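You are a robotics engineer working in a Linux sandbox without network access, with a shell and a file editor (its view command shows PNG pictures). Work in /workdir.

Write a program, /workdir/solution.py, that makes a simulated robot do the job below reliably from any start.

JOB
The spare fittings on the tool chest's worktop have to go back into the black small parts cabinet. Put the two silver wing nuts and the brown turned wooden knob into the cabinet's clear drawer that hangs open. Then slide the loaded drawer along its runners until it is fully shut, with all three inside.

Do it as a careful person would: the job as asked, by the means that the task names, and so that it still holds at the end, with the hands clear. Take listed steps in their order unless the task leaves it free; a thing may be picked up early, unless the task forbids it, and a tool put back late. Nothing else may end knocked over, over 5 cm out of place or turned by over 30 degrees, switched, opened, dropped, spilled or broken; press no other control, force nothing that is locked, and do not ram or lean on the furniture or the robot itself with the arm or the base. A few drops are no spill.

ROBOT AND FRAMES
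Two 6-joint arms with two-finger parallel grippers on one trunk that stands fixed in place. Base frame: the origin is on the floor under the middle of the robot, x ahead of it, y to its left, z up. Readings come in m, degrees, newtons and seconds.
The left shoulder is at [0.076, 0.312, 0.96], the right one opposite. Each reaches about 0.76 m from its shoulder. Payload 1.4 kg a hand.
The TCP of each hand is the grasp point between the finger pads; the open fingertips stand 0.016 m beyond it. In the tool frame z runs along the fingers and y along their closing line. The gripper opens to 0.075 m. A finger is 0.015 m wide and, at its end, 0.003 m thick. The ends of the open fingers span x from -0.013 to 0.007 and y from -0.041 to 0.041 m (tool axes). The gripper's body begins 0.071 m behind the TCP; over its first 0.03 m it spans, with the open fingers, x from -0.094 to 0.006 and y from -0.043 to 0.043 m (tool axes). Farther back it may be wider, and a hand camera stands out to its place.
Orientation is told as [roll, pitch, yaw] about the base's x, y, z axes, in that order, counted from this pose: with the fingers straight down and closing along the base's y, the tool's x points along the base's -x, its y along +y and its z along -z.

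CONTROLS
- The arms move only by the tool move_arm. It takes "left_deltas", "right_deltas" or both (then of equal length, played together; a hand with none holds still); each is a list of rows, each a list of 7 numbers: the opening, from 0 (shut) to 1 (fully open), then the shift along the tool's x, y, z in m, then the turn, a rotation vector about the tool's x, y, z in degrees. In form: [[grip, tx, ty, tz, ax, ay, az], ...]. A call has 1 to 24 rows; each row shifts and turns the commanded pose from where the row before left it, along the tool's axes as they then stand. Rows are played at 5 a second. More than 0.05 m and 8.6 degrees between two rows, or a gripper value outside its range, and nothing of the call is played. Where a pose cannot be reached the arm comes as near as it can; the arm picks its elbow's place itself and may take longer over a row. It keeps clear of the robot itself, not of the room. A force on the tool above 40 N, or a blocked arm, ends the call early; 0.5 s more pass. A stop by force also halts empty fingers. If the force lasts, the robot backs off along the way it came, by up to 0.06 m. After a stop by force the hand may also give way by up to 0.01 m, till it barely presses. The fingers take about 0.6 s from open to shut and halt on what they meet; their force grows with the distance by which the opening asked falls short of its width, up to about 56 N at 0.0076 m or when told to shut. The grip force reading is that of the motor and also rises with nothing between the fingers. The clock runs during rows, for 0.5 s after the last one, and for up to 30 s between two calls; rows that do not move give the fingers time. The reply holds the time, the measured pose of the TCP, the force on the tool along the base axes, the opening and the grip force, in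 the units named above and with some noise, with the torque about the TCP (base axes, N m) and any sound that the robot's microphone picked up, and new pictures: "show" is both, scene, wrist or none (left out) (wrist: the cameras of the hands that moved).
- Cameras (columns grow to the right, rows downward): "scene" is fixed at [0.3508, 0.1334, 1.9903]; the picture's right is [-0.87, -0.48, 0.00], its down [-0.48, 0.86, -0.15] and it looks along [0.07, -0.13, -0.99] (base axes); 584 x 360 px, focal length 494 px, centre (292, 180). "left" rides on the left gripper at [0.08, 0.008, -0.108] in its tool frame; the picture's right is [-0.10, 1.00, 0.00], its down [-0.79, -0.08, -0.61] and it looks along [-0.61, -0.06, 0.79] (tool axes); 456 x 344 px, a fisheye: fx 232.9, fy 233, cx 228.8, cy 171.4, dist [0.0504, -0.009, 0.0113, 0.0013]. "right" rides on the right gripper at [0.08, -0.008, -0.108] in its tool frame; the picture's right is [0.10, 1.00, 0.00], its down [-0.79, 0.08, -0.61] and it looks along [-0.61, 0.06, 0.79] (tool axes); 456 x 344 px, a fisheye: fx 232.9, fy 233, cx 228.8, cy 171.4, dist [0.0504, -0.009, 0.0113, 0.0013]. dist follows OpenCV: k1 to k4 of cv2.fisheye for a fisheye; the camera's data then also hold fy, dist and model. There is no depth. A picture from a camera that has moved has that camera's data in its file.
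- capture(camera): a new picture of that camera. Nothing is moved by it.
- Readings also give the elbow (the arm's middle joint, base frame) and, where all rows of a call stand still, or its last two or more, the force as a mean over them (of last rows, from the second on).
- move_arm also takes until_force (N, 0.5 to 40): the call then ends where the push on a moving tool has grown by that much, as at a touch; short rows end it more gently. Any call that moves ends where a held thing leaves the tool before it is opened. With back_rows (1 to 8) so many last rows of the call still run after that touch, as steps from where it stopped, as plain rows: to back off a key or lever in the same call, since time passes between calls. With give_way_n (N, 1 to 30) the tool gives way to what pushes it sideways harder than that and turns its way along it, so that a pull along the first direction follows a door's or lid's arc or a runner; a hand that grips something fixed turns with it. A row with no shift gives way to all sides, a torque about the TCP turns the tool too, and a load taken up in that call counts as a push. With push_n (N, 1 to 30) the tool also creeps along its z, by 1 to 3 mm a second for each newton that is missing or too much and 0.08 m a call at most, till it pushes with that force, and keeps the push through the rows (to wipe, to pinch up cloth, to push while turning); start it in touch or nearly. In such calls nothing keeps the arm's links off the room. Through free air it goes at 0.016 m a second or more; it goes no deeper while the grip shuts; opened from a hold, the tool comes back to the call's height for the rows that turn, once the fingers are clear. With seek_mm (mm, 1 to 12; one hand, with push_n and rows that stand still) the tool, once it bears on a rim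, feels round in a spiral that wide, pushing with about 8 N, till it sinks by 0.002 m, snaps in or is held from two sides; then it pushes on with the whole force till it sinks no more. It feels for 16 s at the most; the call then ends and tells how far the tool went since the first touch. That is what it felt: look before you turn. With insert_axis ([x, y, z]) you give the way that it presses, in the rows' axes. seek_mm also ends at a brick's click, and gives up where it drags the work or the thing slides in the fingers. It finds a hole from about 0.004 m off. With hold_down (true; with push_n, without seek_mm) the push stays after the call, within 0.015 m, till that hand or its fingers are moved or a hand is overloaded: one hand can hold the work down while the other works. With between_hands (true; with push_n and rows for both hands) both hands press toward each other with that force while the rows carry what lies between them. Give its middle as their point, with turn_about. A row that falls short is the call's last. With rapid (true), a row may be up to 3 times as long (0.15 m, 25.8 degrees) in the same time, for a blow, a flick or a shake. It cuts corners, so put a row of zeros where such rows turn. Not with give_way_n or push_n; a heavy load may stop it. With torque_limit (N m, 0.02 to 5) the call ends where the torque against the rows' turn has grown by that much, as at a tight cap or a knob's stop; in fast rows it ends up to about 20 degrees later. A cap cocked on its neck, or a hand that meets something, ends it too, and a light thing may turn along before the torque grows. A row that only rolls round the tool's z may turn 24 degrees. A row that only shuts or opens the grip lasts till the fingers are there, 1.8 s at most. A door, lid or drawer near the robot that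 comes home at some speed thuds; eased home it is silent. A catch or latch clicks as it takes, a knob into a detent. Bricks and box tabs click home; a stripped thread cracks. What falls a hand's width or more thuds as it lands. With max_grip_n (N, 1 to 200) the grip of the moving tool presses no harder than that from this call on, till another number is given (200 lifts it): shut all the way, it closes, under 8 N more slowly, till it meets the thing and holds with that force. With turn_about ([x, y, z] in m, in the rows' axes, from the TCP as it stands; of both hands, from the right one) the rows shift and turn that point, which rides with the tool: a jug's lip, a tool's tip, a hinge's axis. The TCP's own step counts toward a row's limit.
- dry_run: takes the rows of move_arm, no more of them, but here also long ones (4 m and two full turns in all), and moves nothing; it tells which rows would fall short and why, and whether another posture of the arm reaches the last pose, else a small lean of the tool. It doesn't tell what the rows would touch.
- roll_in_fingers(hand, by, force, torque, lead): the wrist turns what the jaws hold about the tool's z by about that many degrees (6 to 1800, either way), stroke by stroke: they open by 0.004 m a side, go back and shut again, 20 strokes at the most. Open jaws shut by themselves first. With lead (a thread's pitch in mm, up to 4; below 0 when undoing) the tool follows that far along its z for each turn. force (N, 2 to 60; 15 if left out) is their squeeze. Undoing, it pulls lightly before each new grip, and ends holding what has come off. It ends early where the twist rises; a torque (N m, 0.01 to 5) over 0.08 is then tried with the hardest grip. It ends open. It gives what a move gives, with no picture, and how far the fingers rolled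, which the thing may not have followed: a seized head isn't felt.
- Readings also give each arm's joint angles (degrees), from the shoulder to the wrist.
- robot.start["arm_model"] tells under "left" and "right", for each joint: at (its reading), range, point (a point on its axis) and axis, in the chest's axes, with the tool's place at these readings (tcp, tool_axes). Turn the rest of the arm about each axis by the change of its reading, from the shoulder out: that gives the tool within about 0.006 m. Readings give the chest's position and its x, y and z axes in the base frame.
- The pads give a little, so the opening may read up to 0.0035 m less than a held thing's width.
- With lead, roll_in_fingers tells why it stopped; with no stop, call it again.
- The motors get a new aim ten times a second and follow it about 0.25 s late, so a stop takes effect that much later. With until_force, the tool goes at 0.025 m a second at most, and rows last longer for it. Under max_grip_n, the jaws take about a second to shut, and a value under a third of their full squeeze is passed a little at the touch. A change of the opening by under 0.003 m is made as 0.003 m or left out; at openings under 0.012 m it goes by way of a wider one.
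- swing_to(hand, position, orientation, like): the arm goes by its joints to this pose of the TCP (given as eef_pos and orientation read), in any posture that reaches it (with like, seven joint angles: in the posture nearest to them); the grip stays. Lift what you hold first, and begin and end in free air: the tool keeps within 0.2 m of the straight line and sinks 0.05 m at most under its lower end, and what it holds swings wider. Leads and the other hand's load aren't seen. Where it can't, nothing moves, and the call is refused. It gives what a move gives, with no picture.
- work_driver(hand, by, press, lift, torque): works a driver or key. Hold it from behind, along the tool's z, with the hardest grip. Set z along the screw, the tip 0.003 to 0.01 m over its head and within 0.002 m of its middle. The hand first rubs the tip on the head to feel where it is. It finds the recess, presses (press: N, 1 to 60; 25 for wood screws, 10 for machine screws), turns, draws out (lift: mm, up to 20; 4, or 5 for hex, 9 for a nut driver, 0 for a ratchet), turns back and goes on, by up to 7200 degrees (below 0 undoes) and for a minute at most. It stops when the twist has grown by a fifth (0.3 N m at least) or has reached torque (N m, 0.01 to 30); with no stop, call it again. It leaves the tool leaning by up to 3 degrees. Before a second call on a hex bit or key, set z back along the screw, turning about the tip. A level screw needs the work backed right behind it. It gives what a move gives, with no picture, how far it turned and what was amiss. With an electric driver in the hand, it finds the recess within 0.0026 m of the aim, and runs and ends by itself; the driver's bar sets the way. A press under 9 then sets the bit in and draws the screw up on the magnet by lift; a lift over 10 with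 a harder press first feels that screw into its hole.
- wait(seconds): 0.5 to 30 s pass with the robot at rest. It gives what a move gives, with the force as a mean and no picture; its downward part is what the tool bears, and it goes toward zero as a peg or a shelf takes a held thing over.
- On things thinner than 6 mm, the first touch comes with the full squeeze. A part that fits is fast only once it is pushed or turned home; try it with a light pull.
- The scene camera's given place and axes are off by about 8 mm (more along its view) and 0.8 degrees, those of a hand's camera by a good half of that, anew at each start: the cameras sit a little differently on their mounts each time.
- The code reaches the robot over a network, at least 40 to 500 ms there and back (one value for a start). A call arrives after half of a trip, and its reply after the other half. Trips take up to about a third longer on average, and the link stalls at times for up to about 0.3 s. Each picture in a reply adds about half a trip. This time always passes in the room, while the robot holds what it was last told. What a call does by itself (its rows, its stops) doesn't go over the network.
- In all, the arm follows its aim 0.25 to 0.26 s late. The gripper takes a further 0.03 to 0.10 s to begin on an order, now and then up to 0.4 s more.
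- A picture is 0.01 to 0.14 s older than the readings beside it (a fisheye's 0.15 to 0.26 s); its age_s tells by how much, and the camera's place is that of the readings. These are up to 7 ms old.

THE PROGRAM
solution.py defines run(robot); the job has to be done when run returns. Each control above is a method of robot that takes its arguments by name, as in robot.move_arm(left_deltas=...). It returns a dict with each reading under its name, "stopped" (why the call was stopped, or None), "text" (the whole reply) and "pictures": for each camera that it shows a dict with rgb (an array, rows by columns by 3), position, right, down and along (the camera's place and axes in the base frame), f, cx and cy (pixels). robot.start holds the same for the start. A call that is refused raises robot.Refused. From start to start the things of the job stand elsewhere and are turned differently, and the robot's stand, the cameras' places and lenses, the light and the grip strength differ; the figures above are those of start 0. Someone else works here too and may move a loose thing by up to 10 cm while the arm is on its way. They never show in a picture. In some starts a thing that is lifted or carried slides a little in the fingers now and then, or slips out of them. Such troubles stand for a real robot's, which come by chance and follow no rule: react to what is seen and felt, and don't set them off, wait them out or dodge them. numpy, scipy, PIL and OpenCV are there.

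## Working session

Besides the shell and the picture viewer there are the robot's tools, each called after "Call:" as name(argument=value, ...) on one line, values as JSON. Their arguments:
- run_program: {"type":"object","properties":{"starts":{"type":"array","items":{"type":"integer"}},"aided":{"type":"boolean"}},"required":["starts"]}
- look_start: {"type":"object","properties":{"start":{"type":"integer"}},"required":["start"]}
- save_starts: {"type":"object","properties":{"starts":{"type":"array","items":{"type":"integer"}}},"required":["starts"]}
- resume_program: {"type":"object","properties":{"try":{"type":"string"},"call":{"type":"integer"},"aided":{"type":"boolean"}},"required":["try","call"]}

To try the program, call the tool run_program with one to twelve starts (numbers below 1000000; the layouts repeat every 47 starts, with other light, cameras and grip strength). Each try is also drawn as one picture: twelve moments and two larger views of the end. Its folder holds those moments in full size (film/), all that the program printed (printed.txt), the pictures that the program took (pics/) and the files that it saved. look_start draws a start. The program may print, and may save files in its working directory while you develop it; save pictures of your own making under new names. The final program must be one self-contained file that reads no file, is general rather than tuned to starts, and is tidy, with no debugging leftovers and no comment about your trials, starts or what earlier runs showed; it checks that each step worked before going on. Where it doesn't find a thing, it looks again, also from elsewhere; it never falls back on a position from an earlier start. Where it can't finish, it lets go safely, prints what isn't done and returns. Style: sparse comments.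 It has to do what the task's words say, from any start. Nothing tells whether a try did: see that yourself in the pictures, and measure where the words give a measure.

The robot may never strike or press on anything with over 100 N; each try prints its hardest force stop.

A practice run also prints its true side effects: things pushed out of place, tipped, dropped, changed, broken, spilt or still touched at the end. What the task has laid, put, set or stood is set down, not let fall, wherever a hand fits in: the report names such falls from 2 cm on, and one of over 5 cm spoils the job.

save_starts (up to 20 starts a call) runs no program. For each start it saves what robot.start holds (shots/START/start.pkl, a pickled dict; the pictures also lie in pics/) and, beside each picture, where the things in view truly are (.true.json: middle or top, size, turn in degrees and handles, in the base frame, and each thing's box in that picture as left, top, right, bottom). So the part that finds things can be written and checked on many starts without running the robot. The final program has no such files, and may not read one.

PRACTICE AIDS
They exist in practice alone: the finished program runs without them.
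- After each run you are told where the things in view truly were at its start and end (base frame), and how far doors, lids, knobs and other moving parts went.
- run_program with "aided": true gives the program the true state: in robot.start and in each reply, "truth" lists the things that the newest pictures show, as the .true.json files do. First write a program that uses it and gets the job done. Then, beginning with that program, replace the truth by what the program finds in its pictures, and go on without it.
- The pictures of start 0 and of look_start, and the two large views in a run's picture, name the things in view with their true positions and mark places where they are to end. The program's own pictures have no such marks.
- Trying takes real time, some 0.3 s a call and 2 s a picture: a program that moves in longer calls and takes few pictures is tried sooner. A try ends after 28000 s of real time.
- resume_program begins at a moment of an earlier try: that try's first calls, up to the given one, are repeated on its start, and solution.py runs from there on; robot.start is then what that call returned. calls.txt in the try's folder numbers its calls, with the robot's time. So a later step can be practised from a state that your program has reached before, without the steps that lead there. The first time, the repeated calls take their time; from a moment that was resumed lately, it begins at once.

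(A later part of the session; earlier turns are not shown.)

```bash
cd /workdir && ls && wc -l src/*.py && cat src/a_base.py src/b_camera.py
```

```text
dev
mk.sh
pics
runs
shots
solution.py
src
src_v1
start0
tools
v
   38 src/a_base.py
  168 src/b_camera.py
  125 src/c_furniture.py
   31 src/c_part.py
  182 src/c_see.py
  101 src/d_arm.py
  187 src/e_hand.py
  161 src/f_plan.py
  296 src/g_job.py
 1289 total
"""Puts two wing nuts and a wooden knob into the open drawer of a parts cabinet and shuts it."""
import itertools

import cv2
import numpy as np
from scipy import ndimage
from scipy.spatial.transform import Rotation

X, Y, Z = np.eye(3)
FINGERS_DOWN = np.diag([-1.0, 1.0, -1.0])


class Trouble(Exception):
    """A step that didn't work."""


def turn(vector):
    """Rotation matrices of rotation vectors in degrees."""
    matrices = Rotation.from_rotvec(np.reshape(vector, (-1, 3)), degrees=True).as_matrix()
    return matrices.reshape(*np.shape(vector), 3)


def turn_of(matrix):
    return Rotation.from_matrix(matrix).as_rotvec(degrees=True)


def unit(v):
    return v / np.maximum(np.linalg.norm(v, axis=-1, keepdims=True), 1e-12)


def norm(v):
    return np.linalg.norm(v, axis=-1)


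def dot(a, b):
    return np.sum(a * b, axis=-1)


class View:
    """A picture with the place and axes (right, down, along) of its camera."""

    def __init__(self, picture):
        self.rgb = picture["rgb"]
        self.place = np.array(picture["position"], float)
        axes = np.column_stack([picture[k] for k in ("right", "down", "along")])
        self.axes = Rotation.from_matrix(axes).as_matrix()
        self.focal = np.array([picture["f"], picture.get("fy", picture["f"])])
        self.centre = np.array([picture["cx"], picture["cy"]]) - 0.5
        self.dist = picture["dist"] if picture.get("model") == "fisheye" else None
        self.hidden = np.zeros(self.rgb.shape[:2], bool)
        logs = np.log(self.rgb.astype(np.float32) + 12)
        self.light = logs.mean(axis=2)
        self.warmth = cv2.GaussianBlur(logs[..., 0] - logs[..., 2], (0, 0), 0.8)

    def _bent(self, angle):
        return angle * np.polyval([*self.dist[::-1], 1.0], angle**2)

    def pixels(self, points):
        local = (points - self.place) @ self.axes
        if self.dist is None:
            return self.centre + self.focal * local[..., :2] / np.maximum(local[..., 2:], 1e-3)
        angle = np.arctan2(norm(local[..., :2]), local[..., 2])
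        return self.centre + self.focal * unit(local[..., :2]) * self._bent(angle)[..., None]

    def rays(self, pixels):
        flat = (pixels - self.centre) / self.focal
        if self.dist is None:
            angle = np.arctan(norm(flat))
        else:
            table = np.linspace(0, 1.5, 300)
            angle = np.interp(norm(flat), self._bent(table), table)
        local = np.concatenate([unit(flat) * np.sin(angle)[..., None], np.cos(angle)[..., None]], -1)
        return local @ self.axes.T

    def on_level(self, pixels, height):
        rays = self.rays(np.asarray(pixels, float))
        return self.place + rays * ((height - self.place[2]) / np.minimum(rays[..., 2:], -1e-3))

    def shows(self, pixels, border=2):
        size = np.array(self.hidden.shape[::-1]) - 1
        u, v = np.moveaxis(np.clip(np.rint(pixels), 0, size).astype(int), -1, 0)
        return np.all((pixels >= border) & (pixels <= size - border), axis=-1) & ~self.hidden[v, u]

    def moved(self, change, pivot):
        """The view with its camera shifted by change[:3] and turned by change[3:] about pivot."""
        view = object.__new__(View)
        rotation = turn(change[3:])
        view.__dict__.update(self.__dict__, axes=rotation @ self.axes,
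                             place=pivot + rotation @ (self.place - pivot) + change[:3])
        return view


def sample(image, pixels):
    flat = np.reshape(pixels, (-1, 2))
    values = ndimage.map_coordinates(image, flat.T[::-1], order=1, mode="nearest")
    return values.reshape(np.shape(pixels)[:-1])


class Edges:
    """Points on straight edges, each with the side that is lighter or, if warm, more wood-coloured."""

    def __init__(self, lines, spacing):
        rows = []
        for start, end, side, warm in lines:
            start, end = np.array(start, float), np.array(end, float)
            count = max(1, round(norm(end - start) / spacing))
            for share in (np.arange(count) + 0.5) / count:
                rows.append([*(start + share * (end - start)), *unit(end - start), *side, warm])
        rows = np.array(rows)
        self.points, self.along, self.side = rows[:, :3], rows[:, 3:6], rows[:, 6:9]
        self.warm = rows[:, 9] > 0

    def placed(self, origin, axes, keep=slice(None)):
        edges = object.__new__(Edges)
        edges.points = origin + self.points[keep] @ axes.T
        edges.along, edges.side = self.along[keep] @ axes.T, self.side[keep] @ axes.T
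        edges.warm = self.warm[keep]
        return edges

    def project(self, view):
        pixels = view.pixels(self.points)
        along = unit(view.pixels(self.points + 1e-3 * self.along) - pixels)
        normal = np.stack([-along[:, 1], along[:, 0]], -1)
        side = view.pixels(self.points + 1e-3 * self.side) - pixels
        return pixels, normal * np.sign(dot(normal, side))[:, None]

    def steps(self, view, offsets):
        """How strongly (0 to 1) the picture steps the right way at offsets across each edge."""
        pixels, normal = self.project(view)
        spots = pixels[:, None] + offsets[:, None] * normal[:, None]
        rise = np.empty(spots.shape[:2])
        for rows, image, gain in ((~self.warm, view.light, 1.0), (self.warm, view.warmth, 2.5)):
            half = 0.9 * normal[rows, None]
            rise[rows] = gain * (sample(image, spots[rows] + half) - sample(image, spots[rows] - half))
        rise = np.maximum(rise, 0) * view.shows(spots)
        return rise / (rise + 0.25)


def best_guess(table, offsets, slopes, start, width):
    """The step from start that lays most edge points on the peaks of the table."""
    rng = np.random.default_rng(0)
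    rows, step = np.arange(len(table))[:, None], offsets[1] - offsets[0]
    guesses = np.vstack([np.zeros(6), width * rng.normal(size=(5000, 6))])
    for slack in (3.0, 2.0, 1.3, 0.8, 0.5):
        wide = ndimage.maximum_filter1d(table, 2 * int(slack / step) + 1, axis=1)
        wide = ndimage.gaussian_filter1d(wide, slack / step / 2, axis=1)
        columns = np.clip(np.rint((slopes @ guesses.T - offsets[0]) / step), 0, len(offsets) - 1)
        scores = wide[rows, columns.astype(int)].sum(axis=0) - 0.5 * norm(start + guesses) ** 2
        best = guesses[np.argsort(-scores)[:15]]
        near = np.linalg.inv(slopes.T @ slopes / len(table) / (0.45 * slack) ** 2 + 2 * np.eye(6) / width)
        jitter = rng.normal(size=(15, 100, 6)) @ np.linalg.cholesky(near).T
        guesses = np.vstack([best, (best[:, None] + jitter).reshape(-1, 6)])
    return best[0]


class Fit:
    """The shift and turn of a camera about a pivot that lays known edges on its picture.

    It is sought as guess + spread @ error, where the error is of the order of one.
    """

    def __init__(self, view, edges, pivot, spread, guess=0.0):
        self.edges = edges
        self.view_for = lambda error: view.moved(guess + spread @ error, pivot)
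        errors = [self.refine(self.search(self.search(np.zeros(6), width), 1.0)) for width in (1.0, 2.0, 3.0)]
        self.error = max(errors, key=lambda error: self.support(error).sum() - 0.4 * error @ error)
        self.change, self.view = guess + spread @ self.error, self.view_for(self.error)
        support = self.support(self.error)
        self.agreeing = np.sum(support > 0.3)
        self.share = self.agreeing / max(1, self.view.shows(self.view.pixels(edges.points)).sum())
        slopes = self.slopes(self.error) * support[:, None]
        self.doubt = np.linalg.inv(slopes.T @ slopes + np.eye(6))

    def table(self, error, offsets):
        return self.edges.steps(self.view_for(error), offsets)

    def support(self, error):
        return self.table(error, np.linspace(-0.8, 0.8, 9)).max(axis=1)

    def slopes(self, error):
        pixels, normal = self.edges.project(self.view_for(error))
        return np.column_stack([dot(self.view_for(error + step).pixels(self.edges.points) - pixels, normal)
                                for step in 1e-3 * np.eye(6)]) / 1e-3

    def search(self, error, width):
        offsets = np.arange(-45, 45.1, 0.5)
        table = self.table(error, offsets)
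        shown = table.any(axis=1)
        if shown.sum() < 10:
            return error
        return error + best_guess(table[shown], offsets, self.slopes(error)[shown], error, width)

    def refine(self, error):
        for reach in (3.0, 2.0, 2.0):
            offsets = np.arange(-reach, reach + 0.01, 0.2)
            table, slopes, step = self.table(error, offsets), self.slopes(error), np.zeros(6)
            peak = offsets[table.argmax(axis=1)]
            strength = table.max(axis=1) * (np.abs(peak) < reach - 0.1)
            for _ in range(6):
                weight = strength**2 / (1 + ((peak - slopes @ step) / (0.3 * reach)) ** 2) ** 2
                step = np.linalg.solve(slopes.T @ (weight[:, None] * slopes) + np.eye(6),
                                       slopes.T @ (weight * peak) - error)
            error = error + step
        return error
```

```bash
cd /workdir && cat src/c_furniture.py src/c_part.py src/c_see.py
```

```text
# The furniture's frame has its origin on the worktop under the middle of the cabinet's
# front, with x into the cabinet. Lengths are in m.
TOP, SLAB = 0.87, 0.035
NEAR, FAR, RIGHT, LEFT = -0.42, 0.166, -0.3, 0.3
CABINET_DEPTH, CABINET_HALF, CABINET_HEIGHT = 0.158, 0.1995, 0.3
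COLUMNS, ROWS = (-0.129, 0.0, 0.129), (0.008, 0.154)
DRAWER_HALF, DRAWER_HEIGHT, DRAWER_TRAVEL, WALL = 0.0606, 0.136, 0.125, 0.003
LIP_OUT, LIP_HALF, LIP_HEIGHT = 0.014, 0.038, 0.073


def box_distance(points, low, high):
    """Signed distance of points from a box."""
    over = np.maximum(np.subtract(low, points), points - np.asarray(high))
    return norm(np.maximum(over, 0)) + np.minimum(over.max(axis=-1), 0)


def box_corners(low, high):
    return np.array(list(itertools.product(*zip(low, high))), float)


class Furniture:
    """The worktop with the cabinet, whose bottom drawer in one column stands out."""

    def __init__(self, x, y, yaw):
        self.origin, self.yaw, self.axes = np.array([x, y, TOP]), yaw, turn(yaw * Z)
        self.column, self.out = None, DRAWER_TRAVEL

    def local(self, points):
        return (points - self.origin) @ self.axes

    def world(self, points):
        return self.origin + np.asarray(points) @ self.axes.T

    def drawer(self):
        return (np.array([-self.out, self.column - DRAWER_HALF, ROWS[0]]),
                np.array([0, self.column + DRAWER_HALF, ROWS[0] + DRAWER_HEIGHT]))

    def lip(self, column, row):
        x = -self.out if (column, row) == (self.column, ROWS[0]) else 0
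        return ((x - LIP_OUT, column - LIP_HALF, row + LIP_HEIGHT - 0.003),
                (x, column + LIP_HALF, row + LIP_HEIGHT + 0.003))

    def solids(self):
        cabinet = (0, -CABINET_HALF, 0), (CABINET_DEPTH, CABINET_HALF, CABINET_HEIGHT)
        return [cabinet] if self.column is None else [cabinet, self.lip(self.column, ROWS[0]), self.drawer()]

    def boxes(self, hollow=False):
        """All that stands on the worktop, as boxes; the drawer solid or as its walls."""
        boxes = self.solids()[:1] + [self.lip(y, z) for y in COLUMNS for z in ROWS]
        low, high = self.drawer()
        if not hollow:
            return boxes + [(low, high)]
        return boxes + [(low, (low[0] + WALL, *high[1:])), (low, (0, low[1] + WALL, high[2])),
                        ((low[0], high[1] - WALL, low[2]), high)]

    def edges(self, view, spacing=0.012):
        """The edges of the worktop and the cabinet that a camera can see."""
        eye = self.local(view.place)
        half, high, deep = CABINET_HALF, CABINET_HEIGHT, CABINET_DEPTH
        front, side = -SLAB * (eye[0] < NEAR), -SLAB * (eye[1] < RIGHT)
        lines = [((NEAR, RIGHT, front), (NEAR, LEFT, front), X, 1),
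                 ((NEAR, RIGHT, side), (0.1, RIGHT, side), Y, 1),
                 ((0, -half, 0), (0, half, 0), -X, 0)]
        for y, z in itertools.product(COLUMNS, ROWS):
            if (y, z) != (self.column, ROWS[0]):
                a, b, top = y - DRAWER_HALF, y + DRAWER_HALF, z + DRAWER_HEIGHT
                lines += [((0, a, z), (0, b, z), Z, 0), ((0, a, top), (0, b, top), -Z, 0),
                          ((0, a, z), (0, a, top), Y, 0), ((0, b, z), (0, b, top), -Y, 0)]
        x = deep * (eye[2] > high)
        lines.append(((x, -half, high), (x, half, high), X + Z, 0))
        for sign in (-1, 1):
            if sign * eye[1] < half:
                lines.append(((0, sign * half, 0), (0, sign * half, high), sign * Y, 0))
                if eye[2] > high:
                    lines.append(((0, sign * half, high), (deep, sign * half, high), sign * Y, 0))
        return Edges(lines, spacing).placed(self.origin, self.axes)


def find_furniture(view):
    """The place of the worktop and its cabinet in a picture from above, or None."""
    angles = np.radians(np.arange(0, 360, 22.5))
    maps = []
    for image, gain in ((view.light, 1.0), (view.warmth, 2.5)):
        down, right = np.gradient(image * 1.8 * gain)
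        for angle in angles:
            rise = np.maximum(right * np.cos(angle) + down * np.sin(angle), 0)
            rise = np.maximum(rise - np.abs(down * np.cos(angle) - right * np.sin(angle)), 0)
            maps.append(cv2.blur(cv2.dilate(rise / (rise + 0.25), np.ones((5, 5))), (3, 3)))
    maps = np.pad(maps, ((0, 0), (1, 1), (1, 1)))
    shifts = np.stack(np.meshgrid(np.arange(0.5, 1.0, 0.0125), np.arange(-0.4, 0.4, 0.0125), [0.0]), -1).reshape(-1, 3)
    guesses = []
    for yaw in np.arange(-24, 25, 3.0):
        edges = Furniture(0.75, 0, yaw).edges(view, spacing=0.03)
        normal = edges.project(view)[1]
        layer = np.rint(np.arctan2(normal[:, 1], normal[:, 0]) / angles[1]).astype(int) % 16 + 16 * edges.warm
        pixels = np.rint(view.pixels(edges.points - 0.75 * X + shifts[:, None])).astype(int) + 1
        u, v = np.moveaxis(np.clip(pixels, 0, np.array(maps.shape[:0:-1]) - 1), -1, 0)
        scores = maps[layer, v, u].sum(axis=1)
        guesses += [(scores[i], *shifts[i, :2], yaw) for i in np.argsort(-scores)[:3]]
    fits = []
    for _, x, y, yaw in sorted(guesses, reverse=True)[:6]:
        edges = Furniture(x, y, yaw).edges(view)
        fit = Fit(view, edges, view.place, np.diag([0.02, 0.02, 0.008, 0.5, 0.5, 2]))
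        fits.append((fit.agreeing / len(edges.points), x, y, yaw, *fit.change))
    share, x, y, yaw, *change = max(fits)
    if share < 0.25:
        return None
    origin = view.place + turn(-change[5] * Z) @ (np.array([x, y, TOP]) - view.place - change[:3])
    return Furniture(*origin[:2], yaw - change[5])


def drawers_out(view, furniture):
    """How far each bottom drawer stands out, by where the bare wood ends in front of it."""
    x, y = np.mgrid[-0.16:0.015:0.001, -0.056:0.057:0.004]
    outs = {}
    for column in COLUMNS:
        points = furniture.world(np.stack([x, column + y, np.full(x.shape, ROWS[0])], -1))
        warmth = sample(view.warmth, view.pixels(points))
        fall = -np.median(ndimage.gaussian_filter1d(warmth, 2.5, axis=0, order=1), axis=1)
        first = np.argmax(fall > 0.45 * fall.max())
        outs[column] = -x[first + fall[first:first + 10].argmax(), 0]
    outs = {column: out - min(outs.values()) for column, out in outs.items()}
    return {column: out if out < DRAWER_TRAVEL - 0.007 else DRAWER_TRAVEL for column, out in outs.items()}


class Part:
    """A loose thing: its kind, its place on the worktop, and the heading of its long axis."""

    def __init__(self, kind, place, heading=0.0, upright=True, score=0.0, half=None):
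        self.kind, self.place, self.heading = kind, np.array([place[0], place[1], TOP]), heading
        self.upright, self.score = upright, score
        self.half = half or {"nut": (0.018, 0.006 if upright else 0.01), "knob": (0.018 if upright else 0.026, 0.018)}[kind]
        self.height = 0.04 if kind == "knob" else 0.019

    def distance(self, points):
        local = (points - self.place) @ turn(self.heading * Z)
        return box_distance(local, (-self.half[0], -self.half[1], 0), (*self.half, self.height))

    def grips(self):
        """Ways to hold it: point, headings of the hand, opening, lowest fingertip, cost."""
        around = np.arange(0, 360, 12.0)
        square = self.heading + np.array([-12, 0, 12, 168, 180, 192])
        skew = self.heading + np.array([-24, -12, 0, 12, 24, 156, 168, 180, 192, 204])
        if self.kind == "knob" and self.upright:
            return [(0.033 * Z, around, 0.04, 0.0275, 0.0), (0.033 * Z, around, 0.028, 0.0275, 1.5),
                    (0.012 * Z, around, 0.062, 0.003, 1.2)]
        if self.kind == "knob":
            return [(0.017 * Z, skew, 0.064, 0.004, 0.0), (0.014 * Z, square + 90, 0.068, 0.003, 6.0)]
        if not self.upright:
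            return [(0.004 * Z, skew, 0.04, 0.001, 0.0), (0.004 * Z, square + 90, 0.058, 0.001, 4.0)]
        wing = 0.013 * turn(self.heading * Z)[:, 0]
        return [(0.005 * Z, skew, 0.034, 0.0015, 0.0), (0.005 * Z, skew, 0.024, 0.0015, 1.5),
                (0.014 * Z + wing, skew, 0.015, 0.005, 3.5), (0.014 * Z - wing, skew, 0.015, 0.005, 3.5),
                (0.014 * Z, square + 90, 0.056, 0.003, 4.5)]


CELL, LEVEL = 0.001, 0.008
RAW = False


def disc(radius, z, step=0.0008):
    x, y = np.mgrid[-radius:radius:step, -radius:radius:step].reshape(2, -1) + step / 2
    return np.column_stack([x, y, np.full(len(x), z)])[np.hypot(x, y) < radius]


def nut_shapes():
    """For each way a wing nut can lie, the points that shine grey from above; its wings along x."""
    boss = np.vstack([disc(0.006 - z / 8, z) for z in np.linspace(0, 0.008, 9)])
    wing = np.vstack([disc(0.004, y)[:, [0, 2, 1]] + (0.005 + s, 0, 0.005 + s)
                      for s in np.linspace(0, 0.01, 6) for y in (-0.001, 0, 0.001)])
    wings = np.vstack([wing, wing * (-1, 1, 1)])
    out, up = np.abs(wings[:, 0]), wings[:, 2]
    ridge = wings[(up - out > 0.0045) | (up + out > 0.034)]
    lying = np.vstack([boss, wings]) @ turn(96 * X).T + (0, 0.006, 0.005)
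    return {True: np.vstack([ridge, disc(0.005, 0.008)]), False: lying[lying[:, 2] > 0.002]}


def knob_shapes():
    """The knob standing on its head, and lying with its stem along x."""
    head = [disc(0.02 * np.cos(a), 0.0125 * np.sin(a)) for a in np.linspace(-1.3, 1.3, 9)]
    knob = np.vstack(head + [disc(0.0075, z) for z in np.linspace(0.012, 0.0265, 6)])
    return {True: knob + 0.0125 * Z, False: knob @ turn(116.5 * Y).T + 0.0187 * Z}


SHAPES = {"nut": nut_shapes(), "knob": knob_shapes()}


def round_kernel(size):
    return cv2.getStructuringElement(cv2.MORPH_ELLIPSE, (size, size))


class Flat:
    """A picture of the worktop, laid on a plane, as differences from the bare wood around.

    The plane is the worktop's own or, for a close look at a place, one that faces the camera.
    """

    def __init__(self, view, furniture, near=None):
        self.eye, self.furniture = furniture.local(view.place), furniture
        self.corner, self.sides = np.array([NEAR, RIGHT, LEVEL]), np.array([X, Y])
        size = np.array([FAR - NEAR, LEFT - RIGHT])
        if near is not None:
            near = furniture.local(near) * (1, 1, 0) + LEVEL * Z
            across = unit(np.cross(Z, near - self.eye))
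            self.sides, size = np.array([unit(np.cross(near - self.eye, across)), across]), np.full(2, 0.17)
            self.corner = near - size / 2 @ self.sides
        cells = np.moveaxis(np.indices(2 * (size / CELL / 2).astype(int)), 0, -1)
        rays = self.rays(cells)
        pixels = view.pixels(furniture.world(self.eye + rays)).astype(np.float32)
        self.grain = norm(rays) / view.focal[0] / CELL
        self.shown = view.shows(pixels) & (norm(rays[..., :2]) < -rays[..., 2] * (1.7 if near is None else 20))
        rays = (rays * self.eye[2] / np.maximum(-rays[..., 2:], 1e-3) + 1e-9).astype(np.float32)
        x, y, _ = np.moveaxis(self.eye + rays, -1, 0)
        bare = self.shown & (x > NEAR) & (x < FAR) & (y > RIGHT) & (y < LEFT)
        for box in furniture.solids():
            low, high = ((corner - self.eye).astype(np.float32) / rays for corner in box)
            enter, leave = np.minimum(low, high).max(axis=-1), np.maximum(low, high).min(axis=-1)
            bare &= np.maximum(enter, 0) > np.minimum(leave, 1)
        inside = cv2.distanceTransform(np.pad(bare, 1).astype(np.uint8), cv2.DIST_L2, 5)[1:-1, 1:-1]
        self.seen = inside > 2 + 1.3 * self.grain
        self.logs = np.log(cv2.remap(view.rgb, pixels, None, cv2.INTER_LINEAR).astype(np.float32) + 12)
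        red, green, blue = np.moveaxis(self.logs - self.wood(), -1, 0) * self.seen
        self.dark, self.cool, self.red = -(red + green + blue) / 3, blue - red, red - green

    def wood(self):
        seen, logs = self.seen[::2, ::2], self.logs[::2, ::2]
        wood = filler = np.median(logs[seen], axis=0) if seen.any() else np.zeros(3)
        for limit in (0.5, 0.25):
            plain = (seen & (np.abs(logs - wood).max(axis=-1) < limit))[..., None].astype(np.float32)
            weight = cv2.GaussianBlur(plain, (0, 0), 12)[..., None]
            around = (cv2.GaussianBlur(logs * plain, (0, 0), 12) + 0.01 * filler) / (weight + 0.01)
            plain = plain + seen[..., None] * (logs.mean(axis=-1, keepdims=True) > filler.mean()) * (limit > 0.4)
            levels = np.clip((np.where(plain, logs, around) - 3.4) * 115, 0, 255).astype(np.uint8)
            wood = cv2.medianBlur(levels, 41).astype(np.float32) / 115 + 3.4
        return cv2.resize(cv2.blur(wood, (5, 5)), self.seen.shape[::-1])

    def rays(self, cells):
        return self.corner + CELL * np.asarray(cells) @ self.sides - self.eye

    def foot(self, cell):
        """Where on the worktop a thing stands that shows at a cell, in the furniture's frame."""
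        ray = self.rays(cell)
        return self.eye + ray * (self.eye[2] - LEVEL) / max(-ray[2], 1e-3) - LEVEL * Z

    def cells(self, points):
        normal, rays = np.cross(*self.sides), points - self.eye
        spots = self.eye + rays * (dot(self.corner - self.eye, normal) / dot(rays, normal))[..., None]
        return (spots - self.corner) @ self.sides.T / CELL

    @staticmethod
    def patch(image, cell, half):
        return cv2.getRectSubPix(np.pad(image.astype(np.float32), 1), (2 * half + 1,) * 2,
                                 (float(cell[1]) + 1, float(cell[0]) + 1))

    def stamp(self, points, cell, half):
        """How a body that stands at a cell covers the cells around it."""
        spots = np.rint(self.cells(self.foot(cell) + points) - cell) + half
        stamp = np.zeros((2 * half + 1, 2 * half + 1), np.float32)
        stamp[tuple(np.clip(spots, 0, 2 * half).astype(int).T)] = 1
        stamp = cv2.morphologyEx(stamp, cv2.MORPH_CLOSE, np.ones((3, 3)))
        return cv2.GaussianBlur(stamp, (0, 0), 0.6 + 0.5 * self.patch(self.grain, cell, 0).item())

    def fit(self, kind, image, cell, half, reach):
        """The pose near a cell in which a nut or the knob is most like the image."""
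        poses = [(True, heading) for heading in range(0, 180 if kind == "nut" else 1, 6)]
        poses += [(False, heading) for heading in range(0, 360, 15)]
        for _ in range(3):
            stamps = [self.stamp(SHAPES[kind][upright] @ turn(heading * Z).T, cell, half) for upright, heading in poses]
            window = cv2.dilate((np.max(stamps, axis=0) > 0.3).astype(np.float32), round_kernel(9))
            near, seen = (self.patch(layer, cell, half + reach) for layer in (image, self.seen))
            energy = np.maximum(cv2.matchTemplate(near**2, window, cv2.TM_CCORR), 1e-3)
            fits = []
            for (upright, heading), stamp in zip(poses, stamps):
                match = cv2.matchTemplate(near, stamp, cv2.TM_CCORR) / np.sum(stamp**2)
                shown = cv2.matchTemplate(seen, stamp**2, cv2.TM_CCORR) / np.sum(stamp**2)
                score = match * np.sqrt(np.sum(stamp**2) / energy / np.maximum(shown, 0.7))
                score = score * np.sqrt(energy / energy.max()) ** 0.5
                i = np.unravel_index(score.argmax(), score.shape)
                fits.append((score[i] - 0.03 * (not upright), upright, heading, i, shown[i], match[i]))
            score, upright, heading, i, shown, contrast = max(fits)
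            cell = np.add(cell, i) - reach
            if norm(np.subtract(i, reach)) < 5:
                break
        part = Part(kind, self.furniture.world(self.foot(cell)), heading + self.furniture.yaw, upright, score)
        part.seen, part.contrast, part.cell = shown, contrast, cell
        return part

    def shows(self, part):
        """Whether nearly all of a part's place is in sight."""
        points = SHAPES[part.kind][part.upright] @ turn((part.heading - self.furniture.yaw) * Z).T
        cells = self.cells(self.furniture.local(part.place) + points)
        return ndimage.map_coordinates(self.seen.astype(float), cells.T, order=0).mean() > 0.8

    def things(self):
        found = []
        dark, cool, red = (cv2.GaussianBlur(layer, (0, 0), 1) for layer in (self.dark, self.cool, self.red))
        brown = (np.clip(dark / 0.25 - 0.5, 0, 1) * np.clip(red / 0.06 - 0.3, 0, 1)
                 * np.clip((2.6 * dark + cool) / 0.2 + 0.5, 0, 1))
        odd = ((dark > 0.35) | (np.abs(cool) > 0.13)).astype(np.uint8)
        bulk = cv2.morphologyEx(cv2.morphologyEx(odd, cv2.MORPH_CLOSE, round_kernel(5)), cv2.MORPH_OPEN, round_kernel(15))
        count, labels = cv2.connectedComponents(bulk)
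        for label in range(1, count):
            blob = labels == label
            cells = np.argwhere(blob)
            if brown[blob].mean() > 0.45:
                found.append(self.fit("knob", brown, np.rint(cells.mean(axis=0)), 70, 25))
            elif len(cells) > 900 or cool[blob].mean() < 0:
                middle, size, heading = cv2.minAreaRect(cells.astype(np.float32))
                found.append(Part("other", self.furniture.world(self.foot(middle)), heading + self.furniture.yaw,
                                  half=(size[0] * CELL / 2, size[1] * CELL / 2)))
            else:
                bulk[blob] = 0
        grey = np.maximum(self.cool - 0.03, 0) * (cv2.dilate(bulk, round_kernel(9)) == 0)
        spots = cv2.GaussianBlur(grey, (0, 0), 3.5) - cv2.GaussianBlur(grey, (0, 0), 10)
        peaks = (spots == cv2.dilate(spots, round_kernel(31))) & (spots > 0.03) & self.seen
        detail = self.dark - cv2.GaussianBlur(self.dark, (0, 0), 4)
        for cell in sorted(np.argwhere(peaks), key=lambda c: -spots[tuple(c)])[:6]:
            nut = self.fit("nut", grey, cell, 45, 10)
            nut.spot = spots[tuple(cell)]
            nut.rough = self.patch(detail, nut.cell, 8).std()
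            nut.dark = self.patch(self.dark, nut.cell, 8).mean()
            if RAW or (nut.score > 0.7 and nut.seen > 0.6 and nut.contrast > 0.08 and nut.rough > 0.06
                       and all(thing.distance(nut.place) > 0.01 for thing in found)):
                found.append(nut)
        return [thing for thing in found if RAW or thing.kind != "knob" or thing.score > 0.75]


def drawer_changed(before, after, furniture):
    """Whether two pictures from above differ by a thing on the drawer's floor."""
    low, high = furniture.drawer()
    x, y = np.mgrid[low[0] + 0.005:0.02:CELL, low[1] + 0.005:high[1] - 0.005:CELL]
    pixels = after.pixels(furniture.world(np.stack([x, y, np.full(x.shape, 0.018)], -1)))
    change = cv2.GaussianBlur(sample(after.light - before.light, pixels), (0, 0), 1.5)
    change = cv2.GaussianBlur(np.abs(change - np.median(change)), (0, 0), 5)
    print("change", change.max(), np.median(change))
    return bool(change.max() > np.median(change) + 0.1)
```

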